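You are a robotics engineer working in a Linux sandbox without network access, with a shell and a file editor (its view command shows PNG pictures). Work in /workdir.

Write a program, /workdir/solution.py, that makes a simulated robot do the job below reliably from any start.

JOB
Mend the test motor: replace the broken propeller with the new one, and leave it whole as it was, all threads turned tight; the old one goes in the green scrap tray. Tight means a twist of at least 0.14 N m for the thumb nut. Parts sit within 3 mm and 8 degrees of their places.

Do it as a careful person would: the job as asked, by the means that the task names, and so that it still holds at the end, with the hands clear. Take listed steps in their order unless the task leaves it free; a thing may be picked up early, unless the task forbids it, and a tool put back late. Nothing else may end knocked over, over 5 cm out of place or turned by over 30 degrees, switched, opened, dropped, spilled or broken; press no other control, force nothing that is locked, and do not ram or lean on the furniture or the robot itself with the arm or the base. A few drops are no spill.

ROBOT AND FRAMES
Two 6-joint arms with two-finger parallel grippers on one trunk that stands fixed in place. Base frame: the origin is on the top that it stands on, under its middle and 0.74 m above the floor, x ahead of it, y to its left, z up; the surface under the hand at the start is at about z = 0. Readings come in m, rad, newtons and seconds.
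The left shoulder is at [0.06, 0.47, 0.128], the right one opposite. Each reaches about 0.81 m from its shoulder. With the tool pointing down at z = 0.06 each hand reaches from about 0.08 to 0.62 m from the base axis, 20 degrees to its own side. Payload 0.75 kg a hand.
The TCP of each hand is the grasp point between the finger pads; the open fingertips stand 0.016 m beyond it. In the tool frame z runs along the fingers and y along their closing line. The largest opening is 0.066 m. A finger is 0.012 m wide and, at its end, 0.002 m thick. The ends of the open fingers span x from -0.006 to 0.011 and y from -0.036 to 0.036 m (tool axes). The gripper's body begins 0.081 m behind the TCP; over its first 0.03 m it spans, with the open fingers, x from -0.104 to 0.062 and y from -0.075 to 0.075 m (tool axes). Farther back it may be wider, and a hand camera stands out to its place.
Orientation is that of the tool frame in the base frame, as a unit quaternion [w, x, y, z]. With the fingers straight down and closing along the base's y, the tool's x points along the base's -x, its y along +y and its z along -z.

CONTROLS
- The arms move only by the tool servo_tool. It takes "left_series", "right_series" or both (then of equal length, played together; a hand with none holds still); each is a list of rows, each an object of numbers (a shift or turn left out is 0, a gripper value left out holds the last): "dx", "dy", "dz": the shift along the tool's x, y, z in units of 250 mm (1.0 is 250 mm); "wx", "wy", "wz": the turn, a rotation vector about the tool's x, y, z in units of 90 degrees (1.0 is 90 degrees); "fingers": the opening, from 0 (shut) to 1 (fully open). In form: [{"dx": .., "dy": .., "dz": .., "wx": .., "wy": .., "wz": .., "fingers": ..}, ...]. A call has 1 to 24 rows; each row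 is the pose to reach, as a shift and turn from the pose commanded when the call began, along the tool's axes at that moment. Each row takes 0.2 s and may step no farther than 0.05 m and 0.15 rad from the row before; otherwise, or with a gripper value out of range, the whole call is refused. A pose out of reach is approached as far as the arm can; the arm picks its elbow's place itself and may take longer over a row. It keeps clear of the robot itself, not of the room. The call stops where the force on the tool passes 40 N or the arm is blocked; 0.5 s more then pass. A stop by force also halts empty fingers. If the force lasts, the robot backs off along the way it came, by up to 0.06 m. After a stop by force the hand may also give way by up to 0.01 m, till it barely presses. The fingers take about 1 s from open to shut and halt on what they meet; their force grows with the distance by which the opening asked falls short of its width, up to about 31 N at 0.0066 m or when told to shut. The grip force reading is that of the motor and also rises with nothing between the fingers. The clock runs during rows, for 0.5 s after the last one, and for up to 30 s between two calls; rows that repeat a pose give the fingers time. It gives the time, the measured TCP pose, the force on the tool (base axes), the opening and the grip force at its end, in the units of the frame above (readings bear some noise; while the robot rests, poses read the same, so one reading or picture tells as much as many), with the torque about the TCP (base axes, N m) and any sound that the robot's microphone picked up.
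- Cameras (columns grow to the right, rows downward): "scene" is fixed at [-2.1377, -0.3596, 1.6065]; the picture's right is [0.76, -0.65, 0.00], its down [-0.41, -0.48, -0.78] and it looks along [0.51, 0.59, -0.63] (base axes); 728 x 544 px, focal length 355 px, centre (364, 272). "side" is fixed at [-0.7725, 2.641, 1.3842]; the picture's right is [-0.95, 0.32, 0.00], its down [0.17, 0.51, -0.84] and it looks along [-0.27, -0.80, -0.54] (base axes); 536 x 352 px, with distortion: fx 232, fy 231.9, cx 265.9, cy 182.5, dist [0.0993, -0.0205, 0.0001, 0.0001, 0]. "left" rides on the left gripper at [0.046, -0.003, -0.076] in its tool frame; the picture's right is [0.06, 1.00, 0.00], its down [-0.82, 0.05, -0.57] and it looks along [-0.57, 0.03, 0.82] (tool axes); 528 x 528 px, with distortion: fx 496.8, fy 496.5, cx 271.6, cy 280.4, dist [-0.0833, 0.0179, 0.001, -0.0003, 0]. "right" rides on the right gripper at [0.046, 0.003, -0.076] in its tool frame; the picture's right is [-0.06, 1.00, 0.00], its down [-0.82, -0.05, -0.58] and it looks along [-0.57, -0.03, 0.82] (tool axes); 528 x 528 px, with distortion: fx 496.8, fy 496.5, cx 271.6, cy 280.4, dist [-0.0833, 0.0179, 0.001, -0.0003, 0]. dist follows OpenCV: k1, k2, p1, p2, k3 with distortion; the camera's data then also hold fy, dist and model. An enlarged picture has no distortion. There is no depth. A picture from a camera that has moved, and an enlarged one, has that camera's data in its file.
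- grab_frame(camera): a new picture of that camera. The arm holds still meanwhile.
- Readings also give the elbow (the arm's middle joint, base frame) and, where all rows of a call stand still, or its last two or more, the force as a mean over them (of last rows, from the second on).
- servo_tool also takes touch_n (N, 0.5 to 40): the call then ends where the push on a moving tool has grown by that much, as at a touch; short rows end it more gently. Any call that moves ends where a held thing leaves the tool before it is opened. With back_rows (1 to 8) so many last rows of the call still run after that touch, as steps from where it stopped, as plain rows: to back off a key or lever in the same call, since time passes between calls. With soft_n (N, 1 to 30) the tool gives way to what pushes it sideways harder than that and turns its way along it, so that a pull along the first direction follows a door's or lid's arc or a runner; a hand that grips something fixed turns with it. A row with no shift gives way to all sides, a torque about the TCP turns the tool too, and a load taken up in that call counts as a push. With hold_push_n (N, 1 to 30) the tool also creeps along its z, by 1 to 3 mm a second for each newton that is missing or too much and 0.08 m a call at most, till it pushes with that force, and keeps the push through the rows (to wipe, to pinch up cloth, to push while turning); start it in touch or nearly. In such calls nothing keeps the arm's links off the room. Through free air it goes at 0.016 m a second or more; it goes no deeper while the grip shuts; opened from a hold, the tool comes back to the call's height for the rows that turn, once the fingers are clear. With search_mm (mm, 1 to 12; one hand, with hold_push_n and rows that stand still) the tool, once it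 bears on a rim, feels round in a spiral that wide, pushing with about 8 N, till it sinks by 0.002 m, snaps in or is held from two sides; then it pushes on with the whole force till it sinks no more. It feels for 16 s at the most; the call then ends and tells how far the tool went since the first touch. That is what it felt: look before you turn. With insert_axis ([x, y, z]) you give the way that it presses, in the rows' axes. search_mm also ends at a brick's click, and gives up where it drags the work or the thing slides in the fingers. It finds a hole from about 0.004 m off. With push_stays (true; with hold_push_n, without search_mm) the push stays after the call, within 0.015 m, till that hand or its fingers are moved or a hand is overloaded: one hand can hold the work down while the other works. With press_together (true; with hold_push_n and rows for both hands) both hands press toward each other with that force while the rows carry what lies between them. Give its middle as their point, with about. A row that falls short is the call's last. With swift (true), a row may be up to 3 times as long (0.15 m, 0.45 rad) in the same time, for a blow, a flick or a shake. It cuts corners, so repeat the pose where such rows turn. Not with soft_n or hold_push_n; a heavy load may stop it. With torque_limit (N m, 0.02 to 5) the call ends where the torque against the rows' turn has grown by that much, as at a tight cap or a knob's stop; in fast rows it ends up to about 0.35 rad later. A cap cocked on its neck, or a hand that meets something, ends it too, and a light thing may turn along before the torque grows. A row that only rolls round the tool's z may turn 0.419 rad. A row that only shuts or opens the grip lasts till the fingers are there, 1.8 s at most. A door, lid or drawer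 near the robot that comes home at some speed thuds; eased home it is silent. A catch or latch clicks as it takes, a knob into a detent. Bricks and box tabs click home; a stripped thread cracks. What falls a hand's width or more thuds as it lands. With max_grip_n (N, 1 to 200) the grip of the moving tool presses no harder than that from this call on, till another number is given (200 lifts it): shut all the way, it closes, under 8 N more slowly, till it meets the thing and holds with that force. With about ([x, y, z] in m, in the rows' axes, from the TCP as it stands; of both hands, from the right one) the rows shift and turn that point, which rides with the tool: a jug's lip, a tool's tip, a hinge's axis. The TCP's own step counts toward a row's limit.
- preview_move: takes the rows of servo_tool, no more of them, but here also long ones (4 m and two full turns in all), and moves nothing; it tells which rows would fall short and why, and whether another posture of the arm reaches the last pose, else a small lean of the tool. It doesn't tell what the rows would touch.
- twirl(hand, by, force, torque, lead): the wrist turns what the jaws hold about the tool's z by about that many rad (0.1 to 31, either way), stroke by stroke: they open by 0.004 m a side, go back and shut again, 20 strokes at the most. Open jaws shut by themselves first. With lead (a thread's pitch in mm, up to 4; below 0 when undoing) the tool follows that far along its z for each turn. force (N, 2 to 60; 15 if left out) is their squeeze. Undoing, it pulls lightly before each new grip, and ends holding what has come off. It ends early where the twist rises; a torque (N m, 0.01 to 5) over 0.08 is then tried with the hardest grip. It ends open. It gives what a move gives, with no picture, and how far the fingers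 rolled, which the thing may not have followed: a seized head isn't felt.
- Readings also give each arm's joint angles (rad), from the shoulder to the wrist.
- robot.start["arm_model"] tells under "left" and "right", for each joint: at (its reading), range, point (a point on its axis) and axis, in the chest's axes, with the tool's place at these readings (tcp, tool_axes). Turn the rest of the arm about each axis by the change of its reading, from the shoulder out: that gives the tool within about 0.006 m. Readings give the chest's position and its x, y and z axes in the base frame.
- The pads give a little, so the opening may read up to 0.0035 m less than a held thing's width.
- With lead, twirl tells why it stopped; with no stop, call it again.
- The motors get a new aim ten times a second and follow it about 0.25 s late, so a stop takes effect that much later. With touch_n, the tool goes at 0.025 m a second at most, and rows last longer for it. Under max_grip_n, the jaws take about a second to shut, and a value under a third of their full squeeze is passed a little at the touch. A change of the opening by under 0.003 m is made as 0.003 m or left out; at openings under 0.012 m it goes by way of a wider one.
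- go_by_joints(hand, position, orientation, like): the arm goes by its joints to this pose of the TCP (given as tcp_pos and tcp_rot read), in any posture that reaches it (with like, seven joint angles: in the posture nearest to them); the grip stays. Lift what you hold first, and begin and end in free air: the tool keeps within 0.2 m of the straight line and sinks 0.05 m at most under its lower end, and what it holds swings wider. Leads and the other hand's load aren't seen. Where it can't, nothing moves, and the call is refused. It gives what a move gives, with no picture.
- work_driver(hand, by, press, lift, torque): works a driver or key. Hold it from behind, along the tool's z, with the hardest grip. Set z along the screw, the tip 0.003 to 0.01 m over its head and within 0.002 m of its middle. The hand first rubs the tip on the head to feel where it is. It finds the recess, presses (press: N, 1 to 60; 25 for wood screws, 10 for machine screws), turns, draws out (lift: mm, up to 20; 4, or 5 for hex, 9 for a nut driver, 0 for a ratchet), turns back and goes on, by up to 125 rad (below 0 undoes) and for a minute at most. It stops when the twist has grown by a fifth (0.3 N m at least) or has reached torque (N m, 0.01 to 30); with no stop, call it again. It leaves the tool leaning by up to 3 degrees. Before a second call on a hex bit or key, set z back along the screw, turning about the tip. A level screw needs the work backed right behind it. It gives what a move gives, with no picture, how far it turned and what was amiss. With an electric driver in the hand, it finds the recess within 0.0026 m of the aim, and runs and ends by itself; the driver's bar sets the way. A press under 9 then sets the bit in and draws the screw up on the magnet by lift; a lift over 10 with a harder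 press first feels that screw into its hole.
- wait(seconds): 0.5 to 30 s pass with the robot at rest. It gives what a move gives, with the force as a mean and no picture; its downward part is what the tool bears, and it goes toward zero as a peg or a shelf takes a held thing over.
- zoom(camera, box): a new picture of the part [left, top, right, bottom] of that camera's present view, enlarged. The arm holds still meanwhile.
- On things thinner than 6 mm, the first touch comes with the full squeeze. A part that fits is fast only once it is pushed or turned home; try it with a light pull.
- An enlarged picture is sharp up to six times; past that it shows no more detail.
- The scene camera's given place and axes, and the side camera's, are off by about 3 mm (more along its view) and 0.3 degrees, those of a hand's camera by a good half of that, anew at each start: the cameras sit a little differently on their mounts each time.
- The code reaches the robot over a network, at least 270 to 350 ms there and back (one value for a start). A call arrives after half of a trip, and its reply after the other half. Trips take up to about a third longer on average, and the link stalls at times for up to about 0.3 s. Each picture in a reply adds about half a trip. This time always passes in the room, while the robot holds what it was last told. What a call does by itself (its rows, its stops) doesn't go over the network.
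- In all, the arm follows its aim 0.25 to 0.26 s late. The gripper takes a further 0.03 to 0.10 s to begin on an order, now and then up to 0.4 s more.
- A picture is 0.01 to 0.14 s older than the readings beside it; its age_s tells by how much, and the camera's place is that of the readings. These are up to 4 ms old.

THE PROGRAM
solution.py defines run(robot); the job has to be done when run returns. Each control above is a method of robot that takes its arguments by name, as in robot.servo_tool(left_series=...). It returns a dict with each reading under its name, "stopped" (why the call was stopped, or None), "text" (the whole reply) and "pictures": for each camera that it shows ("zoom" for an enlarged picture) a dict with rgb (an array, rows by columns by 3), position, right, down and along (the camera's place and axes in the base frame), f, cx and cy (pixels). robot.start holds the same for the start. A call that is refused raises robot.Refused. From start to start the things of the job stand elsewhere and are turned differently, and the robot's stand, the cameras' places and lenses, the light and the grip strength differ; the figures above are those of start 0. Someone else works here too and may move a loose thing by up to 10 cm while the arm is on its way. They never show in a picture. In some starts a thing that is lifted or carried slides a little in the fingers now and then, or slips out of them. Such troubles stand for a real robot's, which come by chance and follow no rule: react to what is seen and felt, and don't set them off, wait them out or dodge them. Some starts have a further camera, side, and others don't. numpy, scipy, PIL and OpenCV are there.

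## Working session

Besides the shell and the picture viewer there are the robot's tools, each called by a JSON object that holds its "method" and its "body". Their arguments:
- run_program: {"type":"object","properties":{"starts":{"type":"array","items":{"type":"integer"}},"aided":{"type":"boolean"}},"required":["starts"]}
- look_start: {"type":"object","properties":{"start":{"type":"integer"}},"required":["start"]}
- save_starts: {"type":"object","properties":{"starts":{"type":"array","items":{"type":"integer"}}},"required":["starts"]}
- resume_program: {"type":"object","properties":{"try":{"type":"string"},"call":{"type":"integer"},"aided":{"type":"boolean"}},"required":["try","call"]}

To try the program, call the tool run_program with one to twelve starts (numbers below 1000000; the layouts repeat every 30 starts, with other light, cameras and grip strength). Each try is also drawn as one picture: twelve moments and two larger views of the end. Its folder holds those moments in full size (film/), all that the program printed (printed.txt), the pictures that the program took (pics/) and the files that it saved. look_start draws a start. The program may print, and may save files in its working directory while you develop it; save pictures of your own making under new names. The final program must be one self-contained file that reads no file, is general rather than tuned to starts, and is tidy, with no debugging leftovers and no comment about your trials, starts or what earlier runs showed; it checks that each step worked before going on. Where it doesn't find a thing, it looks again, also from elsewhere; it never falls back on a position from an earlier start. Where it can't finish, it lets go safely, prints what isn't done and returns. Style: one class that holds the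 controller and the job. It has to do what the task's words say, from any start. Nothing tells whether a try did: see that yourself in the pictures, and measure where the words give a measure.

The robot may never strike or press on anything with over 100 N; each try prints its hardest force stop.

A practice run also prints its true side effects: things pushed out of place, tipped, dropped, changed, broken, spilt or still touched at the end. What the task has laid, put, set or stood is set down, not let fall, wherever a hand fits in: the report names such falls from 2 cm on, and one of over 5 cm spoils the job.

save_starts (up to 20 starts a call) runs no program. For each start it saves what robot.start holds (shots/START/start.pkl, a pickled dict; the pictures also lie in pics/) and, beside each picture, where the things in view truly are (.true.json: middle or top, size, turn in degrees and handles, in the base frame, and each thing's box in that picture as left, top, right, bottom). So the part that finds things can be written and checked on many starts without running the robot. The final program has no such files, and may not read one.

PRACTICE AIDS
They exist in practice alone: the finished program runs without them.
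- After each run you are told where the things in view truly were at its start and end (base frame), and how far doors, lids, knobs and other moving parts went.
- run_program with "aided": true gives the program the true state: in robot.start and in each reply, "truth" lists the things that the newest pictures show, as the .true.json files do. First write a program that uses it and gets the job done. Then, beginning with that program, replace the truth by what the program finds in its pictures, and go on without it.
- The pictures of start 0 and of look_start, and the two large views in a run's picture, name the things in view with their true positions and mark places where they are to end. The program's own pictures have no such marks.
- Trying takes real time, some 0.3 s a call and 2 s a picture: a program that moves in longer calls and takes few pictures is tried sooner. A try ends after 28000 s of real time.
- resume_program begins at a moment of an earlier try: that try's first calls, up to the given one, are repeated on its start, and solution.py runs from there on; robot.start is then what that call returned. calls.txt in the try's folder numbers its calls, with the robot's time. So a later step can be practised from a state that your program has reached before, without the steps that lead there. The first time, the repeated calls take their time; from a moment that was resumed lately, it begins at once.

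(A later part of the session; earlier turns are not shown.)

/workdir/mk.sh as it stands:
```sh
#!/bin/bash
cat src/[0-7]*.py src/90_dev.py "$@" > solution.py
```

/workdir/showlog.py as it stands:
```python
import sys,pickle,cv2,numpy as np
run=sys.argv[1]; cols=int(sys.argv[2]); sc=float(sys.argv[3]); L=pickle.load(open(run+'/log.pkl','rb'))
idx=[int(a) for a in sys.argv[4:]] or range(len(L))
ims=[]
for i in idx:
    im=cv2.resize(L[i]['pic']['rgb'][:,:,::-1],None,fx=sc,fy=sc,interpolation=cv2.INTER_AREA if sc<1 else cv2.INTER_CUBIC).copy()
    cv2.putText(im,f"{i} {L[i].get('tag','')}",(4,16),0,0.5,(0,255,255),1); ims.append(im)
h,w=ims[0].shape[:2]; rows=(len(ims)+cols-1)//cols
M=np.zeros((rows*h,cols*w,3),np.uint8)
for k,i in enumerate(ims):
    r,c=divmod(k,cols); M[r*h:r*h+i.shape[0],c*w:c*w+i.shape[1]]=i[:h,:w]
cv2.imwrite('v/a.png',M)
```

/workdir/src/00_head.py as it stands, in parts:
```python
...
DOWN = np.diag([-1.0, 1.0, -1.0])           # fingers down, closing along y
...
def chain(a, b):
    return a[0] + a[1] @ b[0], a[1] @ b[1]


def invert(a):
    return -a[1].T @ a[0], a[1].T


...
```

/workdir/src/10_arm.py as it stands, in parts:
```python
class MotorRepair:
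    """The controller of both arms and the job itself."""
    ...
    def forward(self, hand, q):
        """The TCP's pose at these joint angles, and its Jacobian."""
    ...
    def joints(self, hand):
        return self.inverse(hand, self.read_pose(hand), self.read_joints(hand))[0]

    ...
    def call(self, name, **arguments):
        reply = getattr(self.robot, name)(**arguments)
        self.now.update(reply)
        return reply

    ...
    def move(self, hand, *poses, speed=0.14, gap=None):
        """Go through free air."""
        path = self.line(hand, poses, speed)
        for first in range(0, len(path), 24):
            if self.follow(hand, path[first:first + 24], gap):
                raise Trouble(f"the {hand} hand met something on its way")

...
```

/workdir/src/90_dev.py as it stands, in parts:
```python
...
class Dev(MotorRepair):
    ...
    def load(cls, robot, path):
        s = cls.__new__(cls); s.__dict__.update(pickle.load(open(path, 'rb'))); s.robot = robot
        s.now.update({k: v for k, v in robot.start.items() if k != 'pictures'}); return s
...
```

{"method": "resume_program", "body": {"try": "011_start0", "call": 123, "aided": true}}

```text
start 0: the program ran to its end; ended at 295 s after 44 calls; force stops 0; side effects: ms nut is still touched; picture: runs/013_start0/film.png
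truly, at the start (base frame, m): drive plate middle [0.39, -0.04, 0.111], turned -90.0 degrees; new propeller middle [0.262, -0.224, 0.03], turned 34.0 degrees; spinner cone middle [0.39, -0.04, 0.154], turned -90.0 degrees; broken propeller middle [0.39, -0.033, 0.119], turned -90.0 degrees; scrap top [0.35, 0.19, 0.004], turned -90.0 degrees; peg block middle [0.262, -0.224, 0.016], turned 34.0 degrees; green scrap tray middle [0.35, 0.19, 0.018], turned -90.0 degrees; motor test stand middle [0.39, -0.04, 0.079], turned -90.0 degrees; receiver pack middle [0.32, 0.36, 0.015], turned -86.0 degrees; leaflet middle [0.609, -0.009, 0.133], turned -92.0 degrees; radio receiver middle [0.44, 0.36, 0.01], turned -93.0 degrees
truly, at the end (base frame, m): drive plate middle [0.39, -0.04, 0.111], turned -89.0 degrees; new propeller middle [0.262, -0.224, 0.03], turned 34.0 degrees; prop washer middle [0.39, -0.04, 0.129], turned -153.0 degrees; thumb nut middle [0.389, -0.041, 0.186], turned -108.0 degrees; spinner cone middle [0.193, -0.098, 0.026], turned -89.0 degrees; broken propeller middle [0.39, -0.033, 0.119], turned -89.0 degrees; scrap top [0.35, 0.19, 0.004], turned -90.0 degrees; motor test stand middle [0.39, -0.04, 0.079], turned -90.0 degrees; leaflet middle [0.609, -0.009, 0.133], turned -92.0 degrees; receiver pack middle [0.32, 0.36, 0.015], turned -86.0 degrees; peg block middle [0.262, -0.224, 0.016], turned 34.0 degrees; green scrap tray middle [0.35, 0.19, 0.018], turned -90.0 degrees; clamp bar middle [0.26, 0.49, 0.022], turned -90.0 degrees; radio receiver middle [0.44, 0.36, 0.01], turned -93.0 degrees; small parts board middle [0.26, 0.572, 0.012], turned -90.0 degrees; radio bay middle [0.42, 0.57, 0.041], turned -90.0 degrees
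]
#153 [263] servo r6  p=[ -1.4  -0.  187.1] r=[-1.5  1.  -0.2] F=[-3.1, -2.9, -0.8] Tz=-0.01 gap=24.7 gf=30.8 j7=0.904 
OFFSET [-1.3, -3]
#154 [265] servo r1  p=[ -3.8  -1.9 188.2] r=[ 0.1 -0.   0.1] F=[6.6, 10.3, 2.1] Tz=-0.08 gap=24.7 gf=31.2 j7=0.899 
#155 [266] servo r2  p=[ -2.7  -5.  183.6] r=[-0.7  0.   0.2] F=[3.0, 4.4, 0.8] Tz=-0.03 gap=24.7 gf=30.9 j7=0.895 
#156 [267] servo r2  p=[ -3.9  -2.3 181.1] r=[-0.   0.5  0.3] F=[4.4, 6.6, 1.8] Tz=0.07 gap=24.7 gf=30.8 j7=0.897 
#157 [269] servo r7 {'touch_n': 6} p=[ -5.   -3.9 174.7] r=[ 0.6  0.  -0. ] F=[-5.5, -8.7, -3.7] Tz=0.05 gap=24.7 gf=31.0 j7=0.899 stopped in row 7 (right hand): the force on the tool changed by as much as was asked; the commanded pose now lies on the row's line, as far along as the tool got
#158 [277] servo r3 {'hold_push_n': 8, 'search_mm': 4} p=[ -1.2   0.3 155.3] r=[ 1.7 -0.8  0.1] F=[4.0, 5.3, 5.7] Tz=0.0 gap=24.7 gf=31.2 j7=0.897 stopped in row 3 (right hand): it sank and bears again, or is held from two sides; the commanded pose is now the measured one
#159 look 5
   track 88 90 [ 0.15  0.06  0.12 -0.03  0.01 -0.04]
   TRUTH thumb nut [0.39, -0.04, 0.146] yaw -108.0 tilt 0 [0.14, 0.152]
#160 [280] servo r6  p=[ -3.1  -1.6 193.6] r=[ 1.9 -1.   0.1] F=[-6.8, -7.9, -4.2] Tz=0.04 gap=24.7 gf=30.9 j7=0.897 
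OFFSET [-1.3, 0]
#161 [281] servo r1  p=[ -1.2   0.7 189.6] r=[-0.  -0.   0.3] F=[-5.1, -7.7, -3.3] Tz=0.08 gap=24.7 gf=30.7 j7=0.895 
#162 [282] servo r2  p=[ -2.1   2.1 180.7] r=[-0.3  0.6 -0.4] F=[3.9, 5.3, 2.1] Tz=0.01 gap=24.7 gf=30.8 j7=0.908 
#163 [284] servo r2  p=[ -3.6  -2.2 180.1] r=[-1.6  1.1 -0.4] F=[2.3, 2.0, 1.7] Tz=-0.05 gap=24.7 gf=31.3 j7=0.906 
#164 [285] servo r7 {'touch_n': 6} p=[ -3.7  -2.  173.1] r=[-1.9  1.1 -0.4] F=[-1.2, -3.2, -1.9] Tz=-0.05 gap=24.7 gf=31.0 j7=0.906 stopped in row 4 (right hand): the force on the tool changed by as much as was asked; the commanded pose now lies on the row's line, as far along as the tool got
#165 [292] servo r3 {'hold_push_n': 8, 'search_mm': 4} p=[ -1.1   0.7 154.8] r=[-1.5  0.7 -0.2] F=[-1.9, -1.8, -2.5] Tz=0.02 gap=24.7 gf=30.6 j7=0.904 stopped in row 3 (right hand): it sank and bears again, or is held from two sides; the commanded pose is now the measured one
#166 look 6
   track 84 87 [-0.01  0.15 -0.06 -0.   -0.   -0.  ]
   TRUTH thumb nut [0.39, -0.04, 0.146] yaw -108.0 tilt 0 [0.14, 0.152]
#167 [295] servo r6  p=[ -2.5  -1.4 193.4] r=[-1.5  0.5 -0.3] F=[-2.4, -2.4, 0.0] Tz=-0.04 gap=24.7 gf=30.9 j7=0.904
```

```bash
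cd /workdir && cat runs/013_start0/printed.txt | cut -c1-330;  python3 showlog.py runs/013_start0 4 0.7
```

```text
#124 [195] servo r3  p=[ -1.5   0.  189. ] r=[   0.2   -0.6 -148.7] F=[-5.8, -7.7, -2.7] Tz=-0.06 gap=24.7 gf=31.2 j7=-2.784 
#125 [198] servo r10  p=[ -1.3   1.1 186.2] r=[-0.9  0.  -0.3] F=[0.4, 0.4, -0.8] Tz=0.07 gap=24.7 gf=31.4 j7=0.908 
#126 look 0
   track 64 68 [ 0.88 -0.15  1.18  0.04  0.06 -0.45]
   TRUTH thumb nut [0.391, -0.039, 0.174] yaw -111.0 tilt 1 [0.168, 0.181]
MARK h call 126
OFFSET [0, 0]
#127 [200] servo r1  p=[  1.1  -1.8 192.5] r=[ 0.3 -0.3 -0.9] F=[5.6, 9.2, 3.2] Tz=-0.11 gap=24.7 gf=31.0 j7=0.908 
#128 [201] servo r2  p=[ -1.1  -0.8 183. ] r=[ 0.2  0.8 -0.3] F=[-0.4, 0.3, -2.0] Tz=-0.05 gap=24.7 gf=31.2 j7=0.899 
#129 [202] servo r2  p=[ -1.7  -0.  183.3] r=[0.4 1.  0.1] F=[-0.3, 0.2, -0.3] Tz=-0.1 gap=24.7 gf=31.3 j7=0.894 
#130 [203] servo r7 {'touch_n': 6} p=[ -1.1   0.7 174.1] r=[0.2 1.1 0.1] F=[3.9, 4.2, 0.3] Tz=-0.05 gap=24.7 gf=31.1 j7=0.894 stopped in row 2 (right hand): the force on the tool changed by as much as was asked; the commanded pose now lies on the row's line, as far along as the tool got
#131 [222] servo r3 {'hold_push_n': 8, 'search_mm': 4} p=[ -1.    0.3 156.2] r=[ 3.  -0.1  0.4] F=[-2.2, 0.0, 9.9] Tz=0.08 gap=24.7 gf=30.9 j7=0.878 
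#132 look 1
   track 86 89 [ 0.38 -0.3  -0.5   0.06  0.19  0.22]
   TRUTH thumb nut [0.39, -0.04, 0.146] yaw -109.0 tilt 0 [0.14, 0.152]
#133 [225] servo r6  p=[  0.4  -4.3 174.8] r=[0.9 1.3 0.4] F=[-4.9, -7.7, -4.2] Tz=0.07 gap=24.7 gf=30.6 j7=0.881 
OFFSET [1.5, 0]
#134 [226] servo r2  p=[ -0.5   1.3 190.3] r=[ 0.1  0.1 -0. ] F=[-4.5, -7.2, -2.7] Tz=0.07 gap=24.7 gf=31.3 j7=0.902 
#135 [227] servo r2  p=[  1.7   0.2 186.2] r=[-0.7 -0.3 -0.3] F=[2.3, 2.1, 0.8] Tz=0.02 gap=24.7 gf=30.6 j7=0.902 
#136 [228] servo r2  p=[ -0.1  -0.3 183.3] r=[-1.   0.4 -0.2] F=[-2.2, -3.5, -1.5] Tz=-0.01 gap=24.7 gf=30.7 j7=0.902 
#137 [230] servo r7 {'touch_n': 6} p=[ -0.7  -0.6 178. ] r=[-1.5  0.8 -0.2] F=[-5.5, -8.1, -3.8] Tz=0.06 gap=24.7 gf=31.0 j7=0.902 stopped in row 3 (right hand): the force on the tool changed by as much as was asked; the commanded pose now lies on the row's line, as far along as the tool got
#138 [236] servo r3 {'hold_push_n': 8, 'search_mm': 4} p=[ -1.3   0.7 155.8] r=[-0.1 -0.3 -0.1] F=[2.2, 2.9, 2.6] Tz=-0.02 gap=24.7 gf=31.1 j7=0.902 stopped in row 3 (right hand): it sank and bears again, or is held from two sides; the commanded pose is now the measured one
#139 look 2
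   track 86 88 [ 0.24  0.14  0.04 -0.07  0.08 -0.06]
   TRUTH thumb nut [0.39, -0.04, 0.146] yaw -109.0 tilt 0 [0.14, 0.152]
#140 [239] servo r6  p=[ -1.9  -0.4 194.7] r=[-0.  -0.4 -0. ] F=[-5.2, -6.8, -2.4] Tz=0.04 gap=24.7 gf=31.2 j7=0.901 
OFFSET [-2, 0]
#141 [240] servo r1  p=[ -4.3   0.9 187.3] r=[0.2 0.4 0.2] F=[6.8, 8.9, 2.2] Tz=0.04 gap=24.7 gf=30.9 j7=0.902 
#142 [241] servo r2  p=[ -3.1  -0.2 184.4] r=[-0.4  0.3 -0.1] F=[3.0, 5.2, 1.3] Tz=0.02 gap=24.7 gf=30.7 j7=0.904 
#143 [242] servo r2  p=[ -3.7   0.4 180.5] r=[-0.3  0.6 -0. ] F=[6.6, 8.4, 2.5] Tz=-0.08 gap=24.7 gf=31.3 j7=0.904 
#144 [245] servo r7 {'touch_n': 6} p=[ -5.3  -1.3 175.2] r=[ 0.3  0.1 -0. ] F=[-6.2, -8.2, -3.7] Tz=-0.06 gap=24.7 gf=30.6 j7=0.904 stopped in row 7 (right hand): the force on the tool changed by as much as was asked; the commanded pose now lies on the row's line, as far along as the tool got
#145 [252] servo r3 {'hold_push_n': 8, 'search_mm': 4} p=[ -1.2   0.9 156.1] r=[0.4 0.2 0.2] F=[-2.4, -1.5, 0.6] Tz=0.02 gap=24.7 gf=31.1 j7=0.894 stopped in row 3 (right hand): it sank and bears again, or is held from two sides; the commanded pose is now the measured one
#146 look 3
   track 88 89 [-0.1  -0.16 -0.02  0.04 -0.04  0.06]
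   TRUTH thumb nut [0.39, -0.04, 0.147] yaw -108.0 tilt 5 [0.139, 0.154]
#147 [254] servo r6  p=[ -1.    0.5 194.2] r=[ 0.5 -0.   0.5] F=[-5.1, -6.7, -2.6] Tz=0.02 gap=24.7 gf=30.6 j7=0.892 
OFFSET [0, 2.5]
#148 [256] servo r1  p=[ -1.6   3.7 192.3] r=[ 0.8 -0.3  0.1] F=[1.8, 1.2, 1.5] Tz=0.09 gap=24.7 gf=31.2 j7=0.904 
#149 [257] servo r2  p=[ -1.8   0.9 177.7] r=[-1.3  0.8 -0.1] F=[2.2, 2.1, 1.5] Tz=0.0 gap=24.7 gf=30.6 j7=0.904 
#150 [258] servo r2  p=[ -1.8   2.1 171.8] r=[-1.4  1.  -0. ] F=[5.7, 5.7, 6.7] Tz=-0.01 gap=24.7 gf=31.5 j7=0.904 
#151 [261] servo r7 {'touch_n': 6} p=[ -1.    0.8 155.4] r=[-1.4  1.  -0.3] F=[-4.6, -5.3, -5.1] Tz=0.03 gap=24.7 gf=31.3 j7=0.906 stopped in row 7 (right hand): the force on the tool changed by as much as was asked; the commanded pose now lies on the row's line, as far along as the tool got
#152 look 4
   track 85 87 [-0.02  0.18 -0.01 -0.    0.02 -0.04]
   TRUTH thumb nut [0.39, -0.04, 0.146] yaw -109.0 tilt 0 [0.14, 0.152]
#153 [263] servo r6  p=[ -1.4  -0.  187.1] r=[-1.5  1.  -0.2] F=[-3.1, -2.9, -0.8] Tz=-0.01 gap=24.7 gf=30.8 j7=0.904 
OFFSET [-1.3, -3]
#154 [265] servo r1  p=[ -3.8  -1.9 188.2] r=[ 0.1 -0.   0.1] F=[6.6, 10.3, 2.1] Tz=-0.08 gap=24.7 gf=31.2 j7=0.899 
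#155 [266] servo r2  p=[ -2.7  -5.  183.6] r=[-0.7  0.   0.2] F=[3.0, 4.4, 0.8] Tz=-0.03 gap=24.7 gf=30.9 j7=0.895 
#156 [267] servo r2  p=[ -3.9  -2.3 181.1] r=[-0.   0.5  0.3] F=[4.4, 6.6, 1.8] Tz=0.07 gap=24.7 gf=30.8 j7=0.897 
#157 [269] servo r7 {'touch_n': 6} p=[ -5.   -3.9 174.7] r=[ 0.6  0.  -0. ] F=[-5.5, -8.7, -3.7] Tz=0.05 gap=24.7 gf=31.0 j7=0.899 stopped in row 7 (right hand): the force on the tool changed by as much as was asked; the commanded pose now lies on the row's line, as far along as the tool got
#158 [277] servo r3 {'hold_push_n': 8, 'search_mm': 4} p=[ -1.2   0.3 155.3] r=[ 1.7 -0.8  0.1] F=[4.0, 5.3, 5.7] Tz=0.0 gap=24.7 gf=31.2 j7=0.897 stopped in row 3 (right hand): it sank and bears again, or is held from two sides; the commanded pose is now the measured one
#159 look 5
   track 88 90 [ 0.15  0.06  0.12 -0.03  0.01 -0.04]
   TRUTH thumb nut [0.39, -0.04, 0.146] yaw -108.0 tilt 0 [0.14, 0.152]
#160 [280] servo r6  p=[ -3.1  -1.6 193.6] r=[ 1.9 -1.   0.1] F=[-6.8, -7.9, -4.2] Tz=0.04 gap=24.7 gf=30.9 j7=0.897 
OFFSET [-1.3, 0]
#161 [281] servo r1  p=[ -1.2   0.7 189.6] r=[-0.  -0.   0.3] F=[-5.1, -7.7, -3.3] Tz=0.08 gap=24.7 gf=30.7 j7=0.895 
#162 [282] servo r2  p=[ -2.1   2.1 180.7] r=[-0.3  0.6 -0.4] F=[3.9, 5.3, 2.1] Tz=0.01 gap=24.7 gf=30.8 j7=0.908 
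#163 [284] servo r2  p=[ -3.6  -2.2 180.1] r=[-1.6  1.1 -0.4] F=[2.3, 2.0, 1.7] Tz=-0.05 gap=24.7 gf=31.3 j7=0.906 
#164 [285] servo r7 {'touch_n': 6} p=[ -3.7  -2.  173.1] r=[-1.9  1.1 -0.4] F=[-1.2, -3.2, -1.9] Tz=-0.05 gap=24.7 gf=31.0 j7=0.906 stopped in row 4 (right hand): the force on the tool changed by as much as was asked; the commanded pose now lies on the row's line, as far along as the tool got
#165 [292] servo r3 {'hold_push_n': 8, 'search_mm': 4} p=[ -1.1   0.7 154.8] r=[-1.5  0.7 -0.2] F=[-1.9, -1.8, -2.5] Tz=0.02 gap=24.7 gf=30.6 j7=0.904 stopped in row 3 (right hand): it sank and bears again, or is held from two sides; the commanded pose is now the measured one
#166 look 6
   track 84 87 [-0.01  0.15 -0.06 -0.   -0.   -0.  ]
   TRUTH thumb nut [0.39, -0.04, 0.146] yaw -108.0 tilt 0 [0.14, 0.152]
#167 [295] servo r6  p=[ -2.5  -1.4 193.4] r=[-1.5  0.5 -0.3] F=[-2.4, -2.4, 0.0] Tz=-0.04 gap=24.7 gf=30.9 j7=0.904 
```

View /workdir/v/a.png

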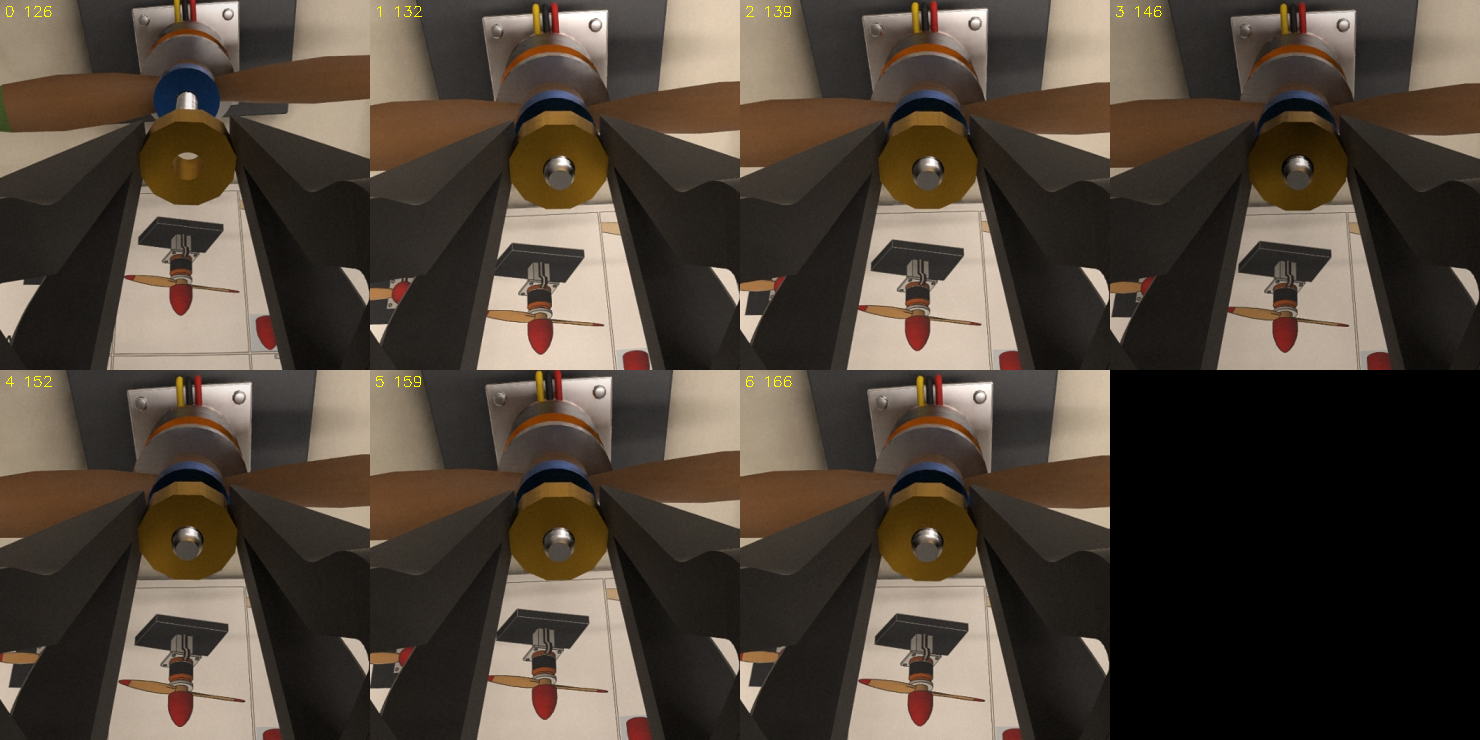

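```bash
cd /workdir && cat > x5.py <<'EOF'
def experiment(robot):
    j=MotorRepair(robot); h='right'
    j.move(h,(np.array([0.33,-0.2,0.24]),DOWN),(np.array([0.45,-0.17,0.19]),DOWN),(np.array([0.47,-0.125,0.175]),DOWN))
    c=j.joints(h)+j.play[h]; rec=[]; rng=np.random.default_rng(1)
    def go(d,tag):
        nonlocal c
        row=j.row(chain(invert(j.forward(h,c)[0]),j.forward(h,c+d)[0])); c=c+d
        r=j.call('servo_tool',right_series=[row,row])
        rec.append((tag,c.copy(),j.joints(h),np.r_[r['right_contact_force'],r['right_torque']],r['stopped'],j.forward(h,c)[1]))
    for k in (3,4,0,2):
        s=0.002 if k in (3,4) else 0.004
        for d in [1]*6+[-1]*12+[1]*6: go(np.eye(6)[k]*d*s,k)
    c0=c.copy()
    for i in range(70):
        d=rng.normal(size=6)*[0,0,.008,.006,.008,.004]; d=d-0.25*(c-c0); go(d,7)
    for i in range(50):
        d=rng.normal(size=6)*[.008,.015,.015,.006,.012,.004]; d=d-0.3*(c-c0); go(d,8)
    pickle.dump(rec,open('rec.pkl','wb'))
EOF
./mk.sh x5.py
```

```text
(no output)
```

{"method": "run_program", "body": {"starts": [0], "aided": true}}

```text
start 0: the program ran to its end; ended at 277 s after 217 calls; force stops 0; side effects: none; picture: runs/014_start0/film.png
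truly, at the start (base frame, m): drive plate middle [0.39, -0.04, 0.111], turned -90.0 degrees; new propeller middle [0.262, -0.224, 0.03], turned 34.0 degrees; spinner cone middle [0.39, -0.04, 0.154], turned -90.0 degrees; broken propeller middle [0.39, -0.033, 0.119], turned -90.0 degrees; scrap top [0.35, 0.19, 0.004], turned -90.0 degrees; peg block middle [0.262, -0.224, 0.016], turned 34.0 degrees; green scrap tray middle [0.35, 0.19, 0.018], turned -90.0 degrees; motor test stand middle [0.39, -0.04, 0.079], turned -90.0 degrees; receiver pack middle [0.32, 0.36, 0.015], turned -86.0 degrees; leaflet middle [0.609, -0.009, 0.133], turned -92.0 degrees; radio receiver middle [0.44, 0.36, 0.01], turned -93.0 degrees
truly, at the end (base frame, m): new propeller middle [0.262, -0.224, 0.03], turned 34.0 degrees; spinner cone middle [0.39, -0.04, 0.154], turned -90.0 degrees; broken propeller middle [0.39, -0.033, 0.119], turned -90.0 degrees; scrap top [0.35, 0.19, 0.004], turned -90.0 degrees; leaflet middle [0.609, -0.009, 0.133], turned -92.0 degrees; motor test stand middle [0.39, -0.04, 0.079], turned -90.0 degrees; peg block middle [0.262, -0.224, 0.016], turned 34.0 degrees; green scrap tray middle [0.35, 0.19, 0.018], turned -90.0 degrees; receiver pack middle [0.32, 0.36, 0.015], turned -86.0 degrees; radio receiver middle [0.44, 0.36, 0.01], turned -93.0 degrees
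```

```bash
cd /workdir && cat runs/014_start0/printed.txt; python3 -c "
import pickle,numpy as np
np.set_printoptions(precision=1,suppress=True,linewidth=200)
R=pickle.load(open('runs/014_start0/rec.pkl','rb'))
c0=R[0][1]
for t,c,q,w,s,J in R[:96]: print(t,(c-c0)*1e3,(q-c0)*1e3,np.round(J.T@w*100),s or '')
"
```

```text
3 [0. 0. 0. 0. 0. 0.] [ -0.5  17.4 -24.4   2.3   8.6  -1.5] [-12. -43.   3.  -6.  36.  -6.] 
3 [0. 0. 0. 2. 0. 0.] [ -0.5  14.  -17.4   2.3   3.1   0.5] [ 10. -87. -35.  -3.  18.  -5.] 
3 [0. 0. 0. 4. 0. 0.] [ -0.4  16.3 -21.4   2.3   6.7   0.6] [  1. -42.  -8.  -5.  18.  -1.] 
3 [0. 0. 0. 6. 0. 0.] [  0.1  13.8   4.2   3.3 -11.2   1.2] [ 45. -47. -71.   9. -58.  -3.] 
3 [0. 0. 0. 8. 0. 0.] [ 0.1 15.7  0.7  3.3 -7.7  1.1] [ -3. -35. -94.  -5. -92.  -1.] 
3 [ 0.  0.  0. 10.  0.  0.] [ 0.  13.8 -1.1 14.3  4.   1. ] [ 35. 106. 173.   8. 138.  -0.] 
3 [0. 0. 0. 8. 0. 0.] [ 0.  14.  -4.7 12.3  4.4  1. ] [ 34. 103. 170.  16. 135.  -0.] 
3 [0. 0. 0. 6. 0. 0.] [ 0.  15.4 -7.9 12.3  6.2  1.1] [ 30. 101. 133.  13.  99.   0.] 
3 [0. 0. 0. 4. 0. 0.] [-0.1 13.1 -4.1 12.3  2.6  0.9] [-16. 146. 188.  -2. 133.   3.] 
3 [0. 0. 0. 2. 0. 0.] [  0.5  16.9 -11.3  10.4   8.1   1.6] [  2. 103. 170.   5. 138.   2.] 
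3 [ 0.  0.  0. -0.  0.  0.] [ 0.3 10.8  0.2 10.3 -1.3  1.3] [  3. -33. -36.   3. -19.   6.] 
3 [ 0.  0.  0. -2.  0.  0.] [ -0.4  18.  -13.    0.3  10.7  -1.3] [ 30. 113. 170.  14. 129.   5.] 
3 [ 0.  0.  0. -4.  0.  0.] [-0.2 15.6 -9.   0.3  7.1 -1.2] [ 28. 130. 174.  12. 123.   0.] 
3 [ 0.  0.  0. -6.  0.  0.] [ -0.3  16.4 -10.7   0.3   8.   -1.3] [ 13. 130. 178.   9. 128.   3.] 
3 [ 0.  0.  0. -8.  0.  0.] [ -0.1  18.4 -25.4  -1.7  15.7  -1. ] [ -5.  57. 193.   6. 195.   2.] 
3 [  0.   0.   0. -10.   0.   0.] [  0.2  19.  -26.5  -2.7  16.2  -0.8] [ 26.  49. 150.  13. 151.   1.] 
3 [  0.   0.   0. -12.   0.   0.] [ -0.   16.5 -18.5  -4.7   5.7  -1. ] [  -9. -116. -140.    2.  -90.    1.] 
3 [  0.   0.   0. -14.   0.   0.] [ -0.2  15.7 -16.3  -4.7   4.4  -1.1] [ -23. -101. -127.   -4.  -84.   -1.] 
3 [  0.   0.   0. -12.   0.   0.] [ -0.2  16.9 -17.9  -4.7   5.7  -1.1] [  27.  -80. -115.   14.  -86.    5.] 
3 [  0.   0.   0. -10.   0.   0.] [ -0.3  16.2 -16.4  -4.6   4.8   0.7] [ 17.  61. 105.  12.  86.  -3.] 
3 [ 0.  0.  0. -8.  0.  0.] [ -0.3  16.2 -16.4  -4.6   4.8   0.7] [-40.  14.  69. -11.  73.  -1.] 
3 [ 0.  0.  0. -6.  0.  0.] [ -0.3  16.2 -16.4  -4.6   4.8   0.7] [28. -8. 30. 13. 40.  0.] 
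3 [ 0.  0.  0. -4.  0.  0.] [ -0.5  16.8 -16.8  -2.6   4.6   0.6] [-23. -70. -41. -10.  -2.   2.] 
3 [ 0.  0.  0. -2.  0.  0.] [ -0.6  18.8 -20.1  -2.6   7.    0.4] [-13. -60. -41.  -5.  -7.   4.] 
4 [ 0.  0.  0. -2.  2.  0.] [ -0.4  17.1 -16.7  -2.6   3.2   0.6] [ -3. -83. -89.  -4. -51.   0.] 
4 [ 0.  0.  0. -2.  4.  0.] [-0.  16.5 -5.9 -1.7 -2.9 -1. ] [ -75.  -48. -104.  -31.  -94.    1.] 
4 [ 0.  0.  0. -2.  6.  0.] [-0.3 16.1 -0.8  0.3 -3.6 -1.3] [  19.   -3. -117.    5. -138.   -2.] 
4 [ 0.  0.  0. -2.  8.  0.] [-0.3 15.9 -1.3  2.3  6.1 -1.3] [22. 22. 10.  2. -2.  1.] 
4 [ 0.  0.  0. -2. 10.  0.] [-0.2 16.5 -2.8  2.4  6.9  0.9] [ 10. -19. -29.  -3. -19.   0.] 
4 [ 0.  0.  0. -2. 12.  0.] [-0.3 14.1  1.1  2.4  6.5  0.8] [ 44. 145. 176.  13. 114.   5.] 
4 [ 0.  0.  0. -2. 10.  0.] [-0.3 15.6 -2.1  2.4  5.2  0.8] [-33.  52.   1. -14. -35.   2.] 
4 [ 0.  0.  0. -2.  8.  0.] [-0.3 15.8 -2.8  2.4  5.7  0.8] [-13.   1. -12. -13. -17.   1.] 
4 [ 0.  0.  0. -2.  6.  0.] [ -0.8  15.3 -10.9   2.4  11.2   0.3] [-30. 115. 193. -15. 155.   2.] 
4 [ 0.  0.  0. -2.  4.  0.] [ -0.8  15.5 -11.5   2.4  11.7   0.3] [-15.  93. 179.  -9. 154.  -1.] 
4 [ 0.  0.  0. -2.  2.  0.] [ -0.8  18.  -21.4   2.4   8.    0.2] [ -1. -65. -57.   1. -24.  -0.] 
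4 [ 0.  0.  0. -2.  0.  0.] [  0.   18.2 -21.    0.4   7.5   1.1] [ -12. -105. -123.   -1.  -78.   -0.] 
4 [ 0.  0.  0. -2. -2.  0.] [ -0.1  20.6 -25.1   0.3  11.2  -1.1] [  16. -107. -116.    8.  -70.   -0.] 
4 [ 0.  0.  0. -2. -4.  0.] [ -0.1  20.5 -24.5   0.3  10.7  -1.1] [17.  6. 35. 11. 38.  1.] 
4 [ 0.  0.  0. -2. -6.  0.] [  0.   20.8 -24.8   0.3  10.6  -0.9] [-42.  13.  20. -11.  14.   0.] 
4 [ 0.  0.  0. -2. -8.  0.] [ -0.3  19.6 -10.9   0.3  -8.9  -1.3] [  -9.  -65. -142.    2. -127.   -0.] 
4 [  0.   0.   0.  -2. -10.   0.] [ -0.4  17.1  -6.8   0.3 -11.6  -1.3] [-23. 132. 131.  -5.  69.  -1.] 
4 [  0.   0.   0.  -2. -12.   0.] [ -0.4  17.3  -7.4   0.3 -11.2  -1.3] [ 28.  98. 106.  13.  62.  -1.] 
4 [  0.   0.   0.  -2. -10.   0.] [ -0.2  17.8  -8.3   0.3 -10.7  -1.2] [-44.  44.  77. -12.  63.   2.] 
4 [ 0.  0.  0. -2. -8.  0.] [  0.   14.7   1.7   0.3 -17.7  -0.9] [ -17. -109. -166.   -3. -127.   -3.] 
4 [ 0.  0.  0. -2. -6.  0.] [-0.  17.  -3.2  2.3 -6.1 -1. ] [ 18. 158. 196.   4. 132.   5.] 
4 [ 0.  0.  0. -2. -4.  0.] [ 0.  18.4 -6.4  2.3 -4.3 -0.9] [-25.  60. 129. -14. 114.   2.] 
4 [ 0.  0.  0. -2. -2.  0.] [ 0.  18.6 -7.   2.3 -3.9 -0.9] [26. 18. 17.  4.  8.  2.] 
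4 [ 0.  0.  0. -2.  0.  0.] [ 0.  15.8 -2.7  2.3 -7.4 -1. ] [17. 41. 62.  0. 45.  2.] 
0 [ 4.  0.  0. -2.  0.  0.] [-0.  14.1 -0.6  2.3 -7.8 -1. ] [33. 32. 25.  8.  8. -1.] 
0 [ 8.  0.  0. -2.  0.  0.] [ 1.6 17.  -8.5  0.3  4.2 -1.4] [  7. 102. 172.   7. 140.   2.] 
0 [12.  0.  0. -2.  0.  0.] [ 7.5 17.2 -8.9 -1.7  2.4 -0.5] [-12.  -6. -31.   2. -30.  -4.] 
0 [16.  0.  0. -2.  0.  0.] [10.7 15.3 -7.4  0.3  7.8  0.7] [-40. 123. 195. -17. 153.   4.] 
0 [20.  0.  0. -2.  0.  0.] [13.5 17.2 -8.2  0.3  0.7  0.6] [ 10.  16. -69.   9. -93.   2.] 
0 [24.  0.  0. -2.  0.  0.] [18.6 16.3 -5.8 -1.7 -0.7  1.6] [  -6. -126. -176.    3. -127.   -3.] 
0 [20.  0.  0. -2.  0.  0.] [18.9 16.3 -6.3 -1.6 -0.3  1.9] [34. 60. 59. 19. 29.  2.] 
0 [16.  0.  0. -2.  0.  0.] [18.8 13.8 -1.6 -1.6 -3.5  1.9] [  26.  -73. -116.   13.  -90.    3.] 
0 [12.  0.  0. -2.  0.  0.] [ 16.1  17.2 -21.3   0.3  11.7   1.2] [ 28.  89. 211.   8. 194.  -2.] 
0 [ 8.  0.  0. -2.  0.  0.] [ 11.6  13.3 -12.7   0.3   3.1   1.6] [   4.  -92. -107.    1.  -67.    7.] 
0 [ 4.  0.  0. -2.  0.  0.] [  7.2  17.9 -19.9   3.3   6.6   1.3] [  16.  -92. -130.   -2.  -93.   -2.] 
0 [ 0.  0.  0. -2.  0.  0.] [ 2.6 15.6 -8.   3.3  0.1  1.6] [  11.  -39. -129.   -1. -129.    7.] 
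0 [-4.  0.  0. -2.  0.  0.] [ 1.8 15.7 -7.5  0.3  1.5 -1.2] [27. 78. 82. 16. 45. -1.] 
0 [-8.  0.  0. -2.  0.  0.] [-2.6 16.6 -9.2  0.3  2.3 -0.5] [33. 37. 68. 19. 58.  6.] 
0 [-12.   0.   0.  -2.   0.   0.] [ -5.5  17.9 -12.3   0.3   4.1  -1.4] [61. 41. 31. 24. 11.  5.] 
0 [-16.   0.   0.  -2.   0.   0.] [-12.5  16.8  -7.5   2.4  -3.6   0.5] [  34.  -74. -146.   17. -124.   -7.] 
0 [-20.   0.   0.  -2.   0.   0.] [-13.4  16.8  -2.7   2.3  -4.4  -0.4] [  13.  -69. -141.   11. -123.    4.] 
0 [-24.   0.   0.  -2.   0.   0.] [-17.8  13.3   0.7   0.3  -1.3  -1.7] [ 15. 106. 169.  10. 133.  -2.] 
0 [-20.   0.   0.  -2.   0.   0.] [-18.   16.9  -6.9   0.4   4.7  -0. ] [-16.  -6.  12.  -1.  20.  -4.] 
0 [-16.   0.   0.  -2.   0.   0.] [-17.8  15.  -10.6   0.4   6.3   0.3] [-40.  38.  75. -11.  70.  -7.] 
0 [-12.   0.   0.  -2.   0.   0.] [-17.5  15.1  -2.8   3.3  -6.7   0.5] [  -6.  -98. -168.   -3. -138.    4.] 
0 [-8.  0.  0. -2.  0.  0.] [-12.3  18.8  -9.4   2.3   0.3   0.7] [-51.  19. -12. -17. -29.  -0.] 
0 [-4.  0.  0. -2.  0.  0.] [-9.3 18.5 -9.6  2.4  0.8  1.7] [-37.   7. -39. -12. -54.  -5.] 
0 [ 0.  0.  0. -2.  0.  0.] [-5.  18.2 -8.6 -1.7  2.1  1. ] [25. 69. 76. 11. 45. -2.] 
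2 [ 0.  0.  4. -2.  0.  0.] [-3.9 18.8 -0.3 -1.6 -4.8  2.1] [ -42.  -64. -162.  -15. -152.   -3.] 
2 [ 0.  0.  8. -2.  0.  0.] [-3.3 16.4  7.2  0.4 -8.   2.7] [-45.  -4. -49. -18. -59.   7.] 
2 [ 0.  0. 12. -2.  0.  0.] [ -3.6  16.9  16.3   0.4 -12.5   2.4] [  17. -105. -201.    1. -170.    7.] 
2 [ 0.  0. 16. -2.  0.  0.] [ -3.8  15.4  20.1   3.3 -11.8   0.3] [ -47.  -90. -167.  -20. -142.   -1.] 
2 [ 0.  0. 20. -2.  0.  0.] [-3.2 13.8 22.3  0.3 -8.5  0.8] [  -8.  -72. -128.    4. -103.   -5.] 
2 [ 0.  0. 24. -2.  0.  0.] [ -3.5  12.7  34.9   0.3 -18.9   0.6] [ -10.  -82. -178.    1. -156.   -0.] 
2 [ 0.  0. 20. -2.  0.  0.] [ -3.3  11.3  35.2   0.3 -11.9   0.7] [-13. 124. 155.   1. 102.  -3.] 
2 [ 0.  0. 16. -2.  0.  0.] [-3.2 16.2  2.4  0.3  9.1  0.9] [-59. 111. 170. -16. 131.  -4.] 
2 [ 0.  0. 12. -2.  0.  0.] [ -2.8  22.2 -22.3   0.3  22.8   1.3] [ 34.  59. 142.  15. 132.  -2.] 
2 [ 0.  0.  8. -2.  0.  0.] [ -3.1  21.8 -10.8   0.3   5.7   0.9] [ -22.  -93. -153.   -4. -120.   -3.] 
2 [ 0.  0.  4. -2.  0.  0.] [-3.1 20.1 -8.   0.3  6.6  0.9] [-35. 122. 130.  -8.  74.  -2.] 
2 [ 0.  0.  0. -2.  0.  0.] [ -3.4  20.5 -18.7   0.3  14.8   0.6] [ -8. 157. 204.  -5. 141.   2.] 
2 [ 0.  0. -4. -2.  0.  0.] [ -2.8  21.1 -20.2   2.3   7.8   1.2] [  1. -64. -99.   2. -78.  -2.] 
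2 [ 0.  0. -8. -2.  0.  0.] [ -2.2  20.9 -17.5   0.4   2.3   1.8] [ -30.  -64. -125.   -8. -108.   -2.] 
2 [  0.   0. -12.  -2.   0.   0.] [ -2.6  19.  -16.9   0.3   5.7   1.4] [  6. 104. 161.   3. 127.  -4.] 
2 [  0.   0. -16.  -2.   0.   0.] [ -2.5  21.6 -22.2   0.3   0.3   1.6] [ -35.  -91. -189.   -9. -170.   -3.] 
2 [  0.   0. -20.  -2.   0.   0.] [ -2.4  22.5 -28.9   0.4  10.1   1.7] [-54. 136. 157. -21. 101.  -4.] 
2 [  0.   0. -24.  -2.   0.   0.] [ -2.2  23.  -30.3   0.4   7.    1.8] [-20.  76.  87.  -4.  59.  -4.] 
2 [  0.   0. -20.  -2.   0.   0.] [ -1.9  18.3 -15.1   0.4 -10.5   1.1] [  -4. -103. -203.    4. -180.   -1.] 
2 [  0.   0. -16.  -2.   0.   0.] [ -1.6  18.7 -16.4   2.3   2.4   1.5] [ 13.  94. 129.   4.  94.   0.] 
2 [  0.   0. -12.  -2.   0.   0.] [ -2.1  21.8 -23.3   2.3   3.2   1. ] [ -22.  -35. -110.  -12. -111.    5.] 
2 [ 0.  0. -8. -2.  0.  0.] [-1.9 20.2 -1.5  2.3 -9.   1.1] [ -9.   6. -29.   0. -43.   5.] 
2 [ 0.  0. -4. -2.  0.  0.] [ -1.7  16.7   3.8   0.3 -12.8   1.3] [  -8.   -8. -103.    0. -122.   -0.] 
2 [ 0.  0.  0. -2.  0.  0.] [ -1.7  15.4  16.6   0.3 -19.2   1.3] [ -11.  -90. -236.    1. -227.    1.] 
```

```bash
cd /workdir && cat > an1.py <<'EOF'
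import pickle,numpy as np
np.set_printoptions(precision=2,suppress=True,linewidth=200)
R=pickle.load(open('runs/014_start0/rec.pkl','rb'))
C=np.array([r[1] for r in R]);Q=np.array([r[2] for r in R]);T=np.array([r[0] for r in R]);J=R[100][5]
for tag in (7,8):
    i=np.where(T==tag)[0]
    print('tag',tag,'std q-c',((Q-C)[i]).std(0)*1e3,'mean',((Q-C)[i]).mean(0)*1e3)
    for k in range(6):
        out=[]
        for P in (0,1,2,3,4,6,8,11,14,17):
            # hysteresis model on the commands alone
            m=C[0,k]; M=[]
            for c in C[:,k]:
                m=np.clip(m,c-P*1e-3,c+P*1e-3); M.append(m)
            M=np.array(M); e=(Q[:,k]-M)[i]
            out.append((e.std()*1e3,np.diff(e).std()*1e3))
        print(k,' '.join(f'{a:.1f}/{b:.1f}' for a,b in out))
    P=np.array([5.5,14,4,3,3,4])*1e-3
    m=C[0].copy();M=[]
    for c in C: m=np.clip(m,c-P,c+P); M.append(m)
    E=((Q-np.array(M))@J.T)[i]*1e3
    print('cart err std',E.std(0),'diff',np.diff(E,axis=0).std(0), 'autocorr',[np.corrcoef(E[1:,a],E[:-1,a])[0,1].round(2) for a in range(6)])
    E=((Q-C)@J.T)[i]*1e3
    print('no model: cart err std',E.std(0),'diff',np.diff(E,axis=0).std(0))
EOF
python3 an1.py
```

```text
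tag 7 std q-c [0.36 1.94 8.82 2.72 7.07 3.9 ] mean [-2.14 16.54 -4.96  3.61 -0.93 -1.54]
0 0.4/0.4 0.4/0.4 0.4/0.4 0.4/0.4 0.4/0.4 0.4/0.4 0.4/0.4 0.4/0.4 0.4/0.4 0.4/0.4
1 1.9/2.2 1.9/2.2 1.9/2.2 1.9/2.2 1.9/2.2 1.9/2.2 1.9/2.2 1.9/2.2 1.9/2.2 1.9/2.2
2 8.8/9.0 8.9/9.1 9.0/9.4 9.3/9.6 9.6/9.9 10.1/10.5 10.8/10.8 11.5/11.2 11.9/11.6 12.4/11.9
3 2.7/3.8 2.2/2.9 1.9/2.3 1.8/2.2 2.3/2.5 3.3/3.2 4.3/3.7 5.7/4.2 6.0/4.4 6.3/4.5
4 7.1/9.0 7.0/8.7 7.0/8.6 7.2/8.7 7.3/8.8 7.7/9.0 8.2/9.4 9.2/9.7 10.1/9.9 10.5/10.1
5 3.9/3.8 3.3/2.8 2.8/2.2 2.3/1.8 1.8/1.6 2.0/1.6 2.6/1.5 3.4/1.4 3.7/1.5 3.8/1.5
cart err std [0.65 0.65 2.4  3.65 4.1  1.77] diff [0.81 0.77 2.35 4.27 4.71 1.72] autocorr [np.float64(0.2), np.float64(0.31), np.float64(0.52), np.float64(0.31), np.float64(0.31), np.float64(0.53)]
no model: cart err std [0.63 0.71 2.18 3.88 4.01 3.88] diff [0.91 0.97 2.13 5.45 5.26 3.81]
tag 8 std q-c [ 4.43 11.53 15.49  2.41  8.34  4.45] mean [-2.06 13.24  2.32  4.41 -4.82 -0.98]
0 4.4/5.1 3.7/3.9 3.1/3.0 2.6/2.4 2.3/2.0 2.6/2.3 3.8/3.0 5.1/3.6 6.6/4.2 7.9/4.6
1 11.5/12.5 10.9/11.4 10.4/10.4 10.1/9.7 9.6/8.9 8.7/7.8 8.0/6.9 7.7/6.0 8.5/6.3 9.1/7.1
2 15.5/12.8 15.3/12.3 15.2/11.9 15.2/11.6 15.2/11.5 15.3/11.4 15.6/11.5 16.5/12.3 17.9/13.4 18.8/14.3
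3 2.4/3.0 1.9/2.4 1.7/2.1 2.0/2.3 2.4/2.6 3.6/3.5 4.6/4.1 5.7/4.6 6.9/4.8 7.9/4.8
4 8.3/8.7 8.3/8.8 8.4/9.1 8.7/9.5 9.0/10.0 9.9/11.0 10.7/11.9 11.6/12.8 12.8/13.5 13.9/14.1
5 4.4/4.4 3.9/3.5 3.6/3.1 3.1/2.7 2.4/2.3 2.0/2.0 3.0/2.2 4.0/2.5 4.5/2.9 4.8/3.0
cart err std [1.14 1.33 2.32 3.79 4.66 2.48] diff [1.13 1.07 2.5  5.15 6.28 3.  ] autocorr [np.float64(0.49), np.float64(0.66), np.float64(0.42), np.float64(0.09), np.float64(0.1), np.float64(0.25)]
no model: cart err std [1.81 2.17 5.5  6.98 8.75 6.14] diff [ 2.    2.37  6.56  8.16 11.39  7.36]
```

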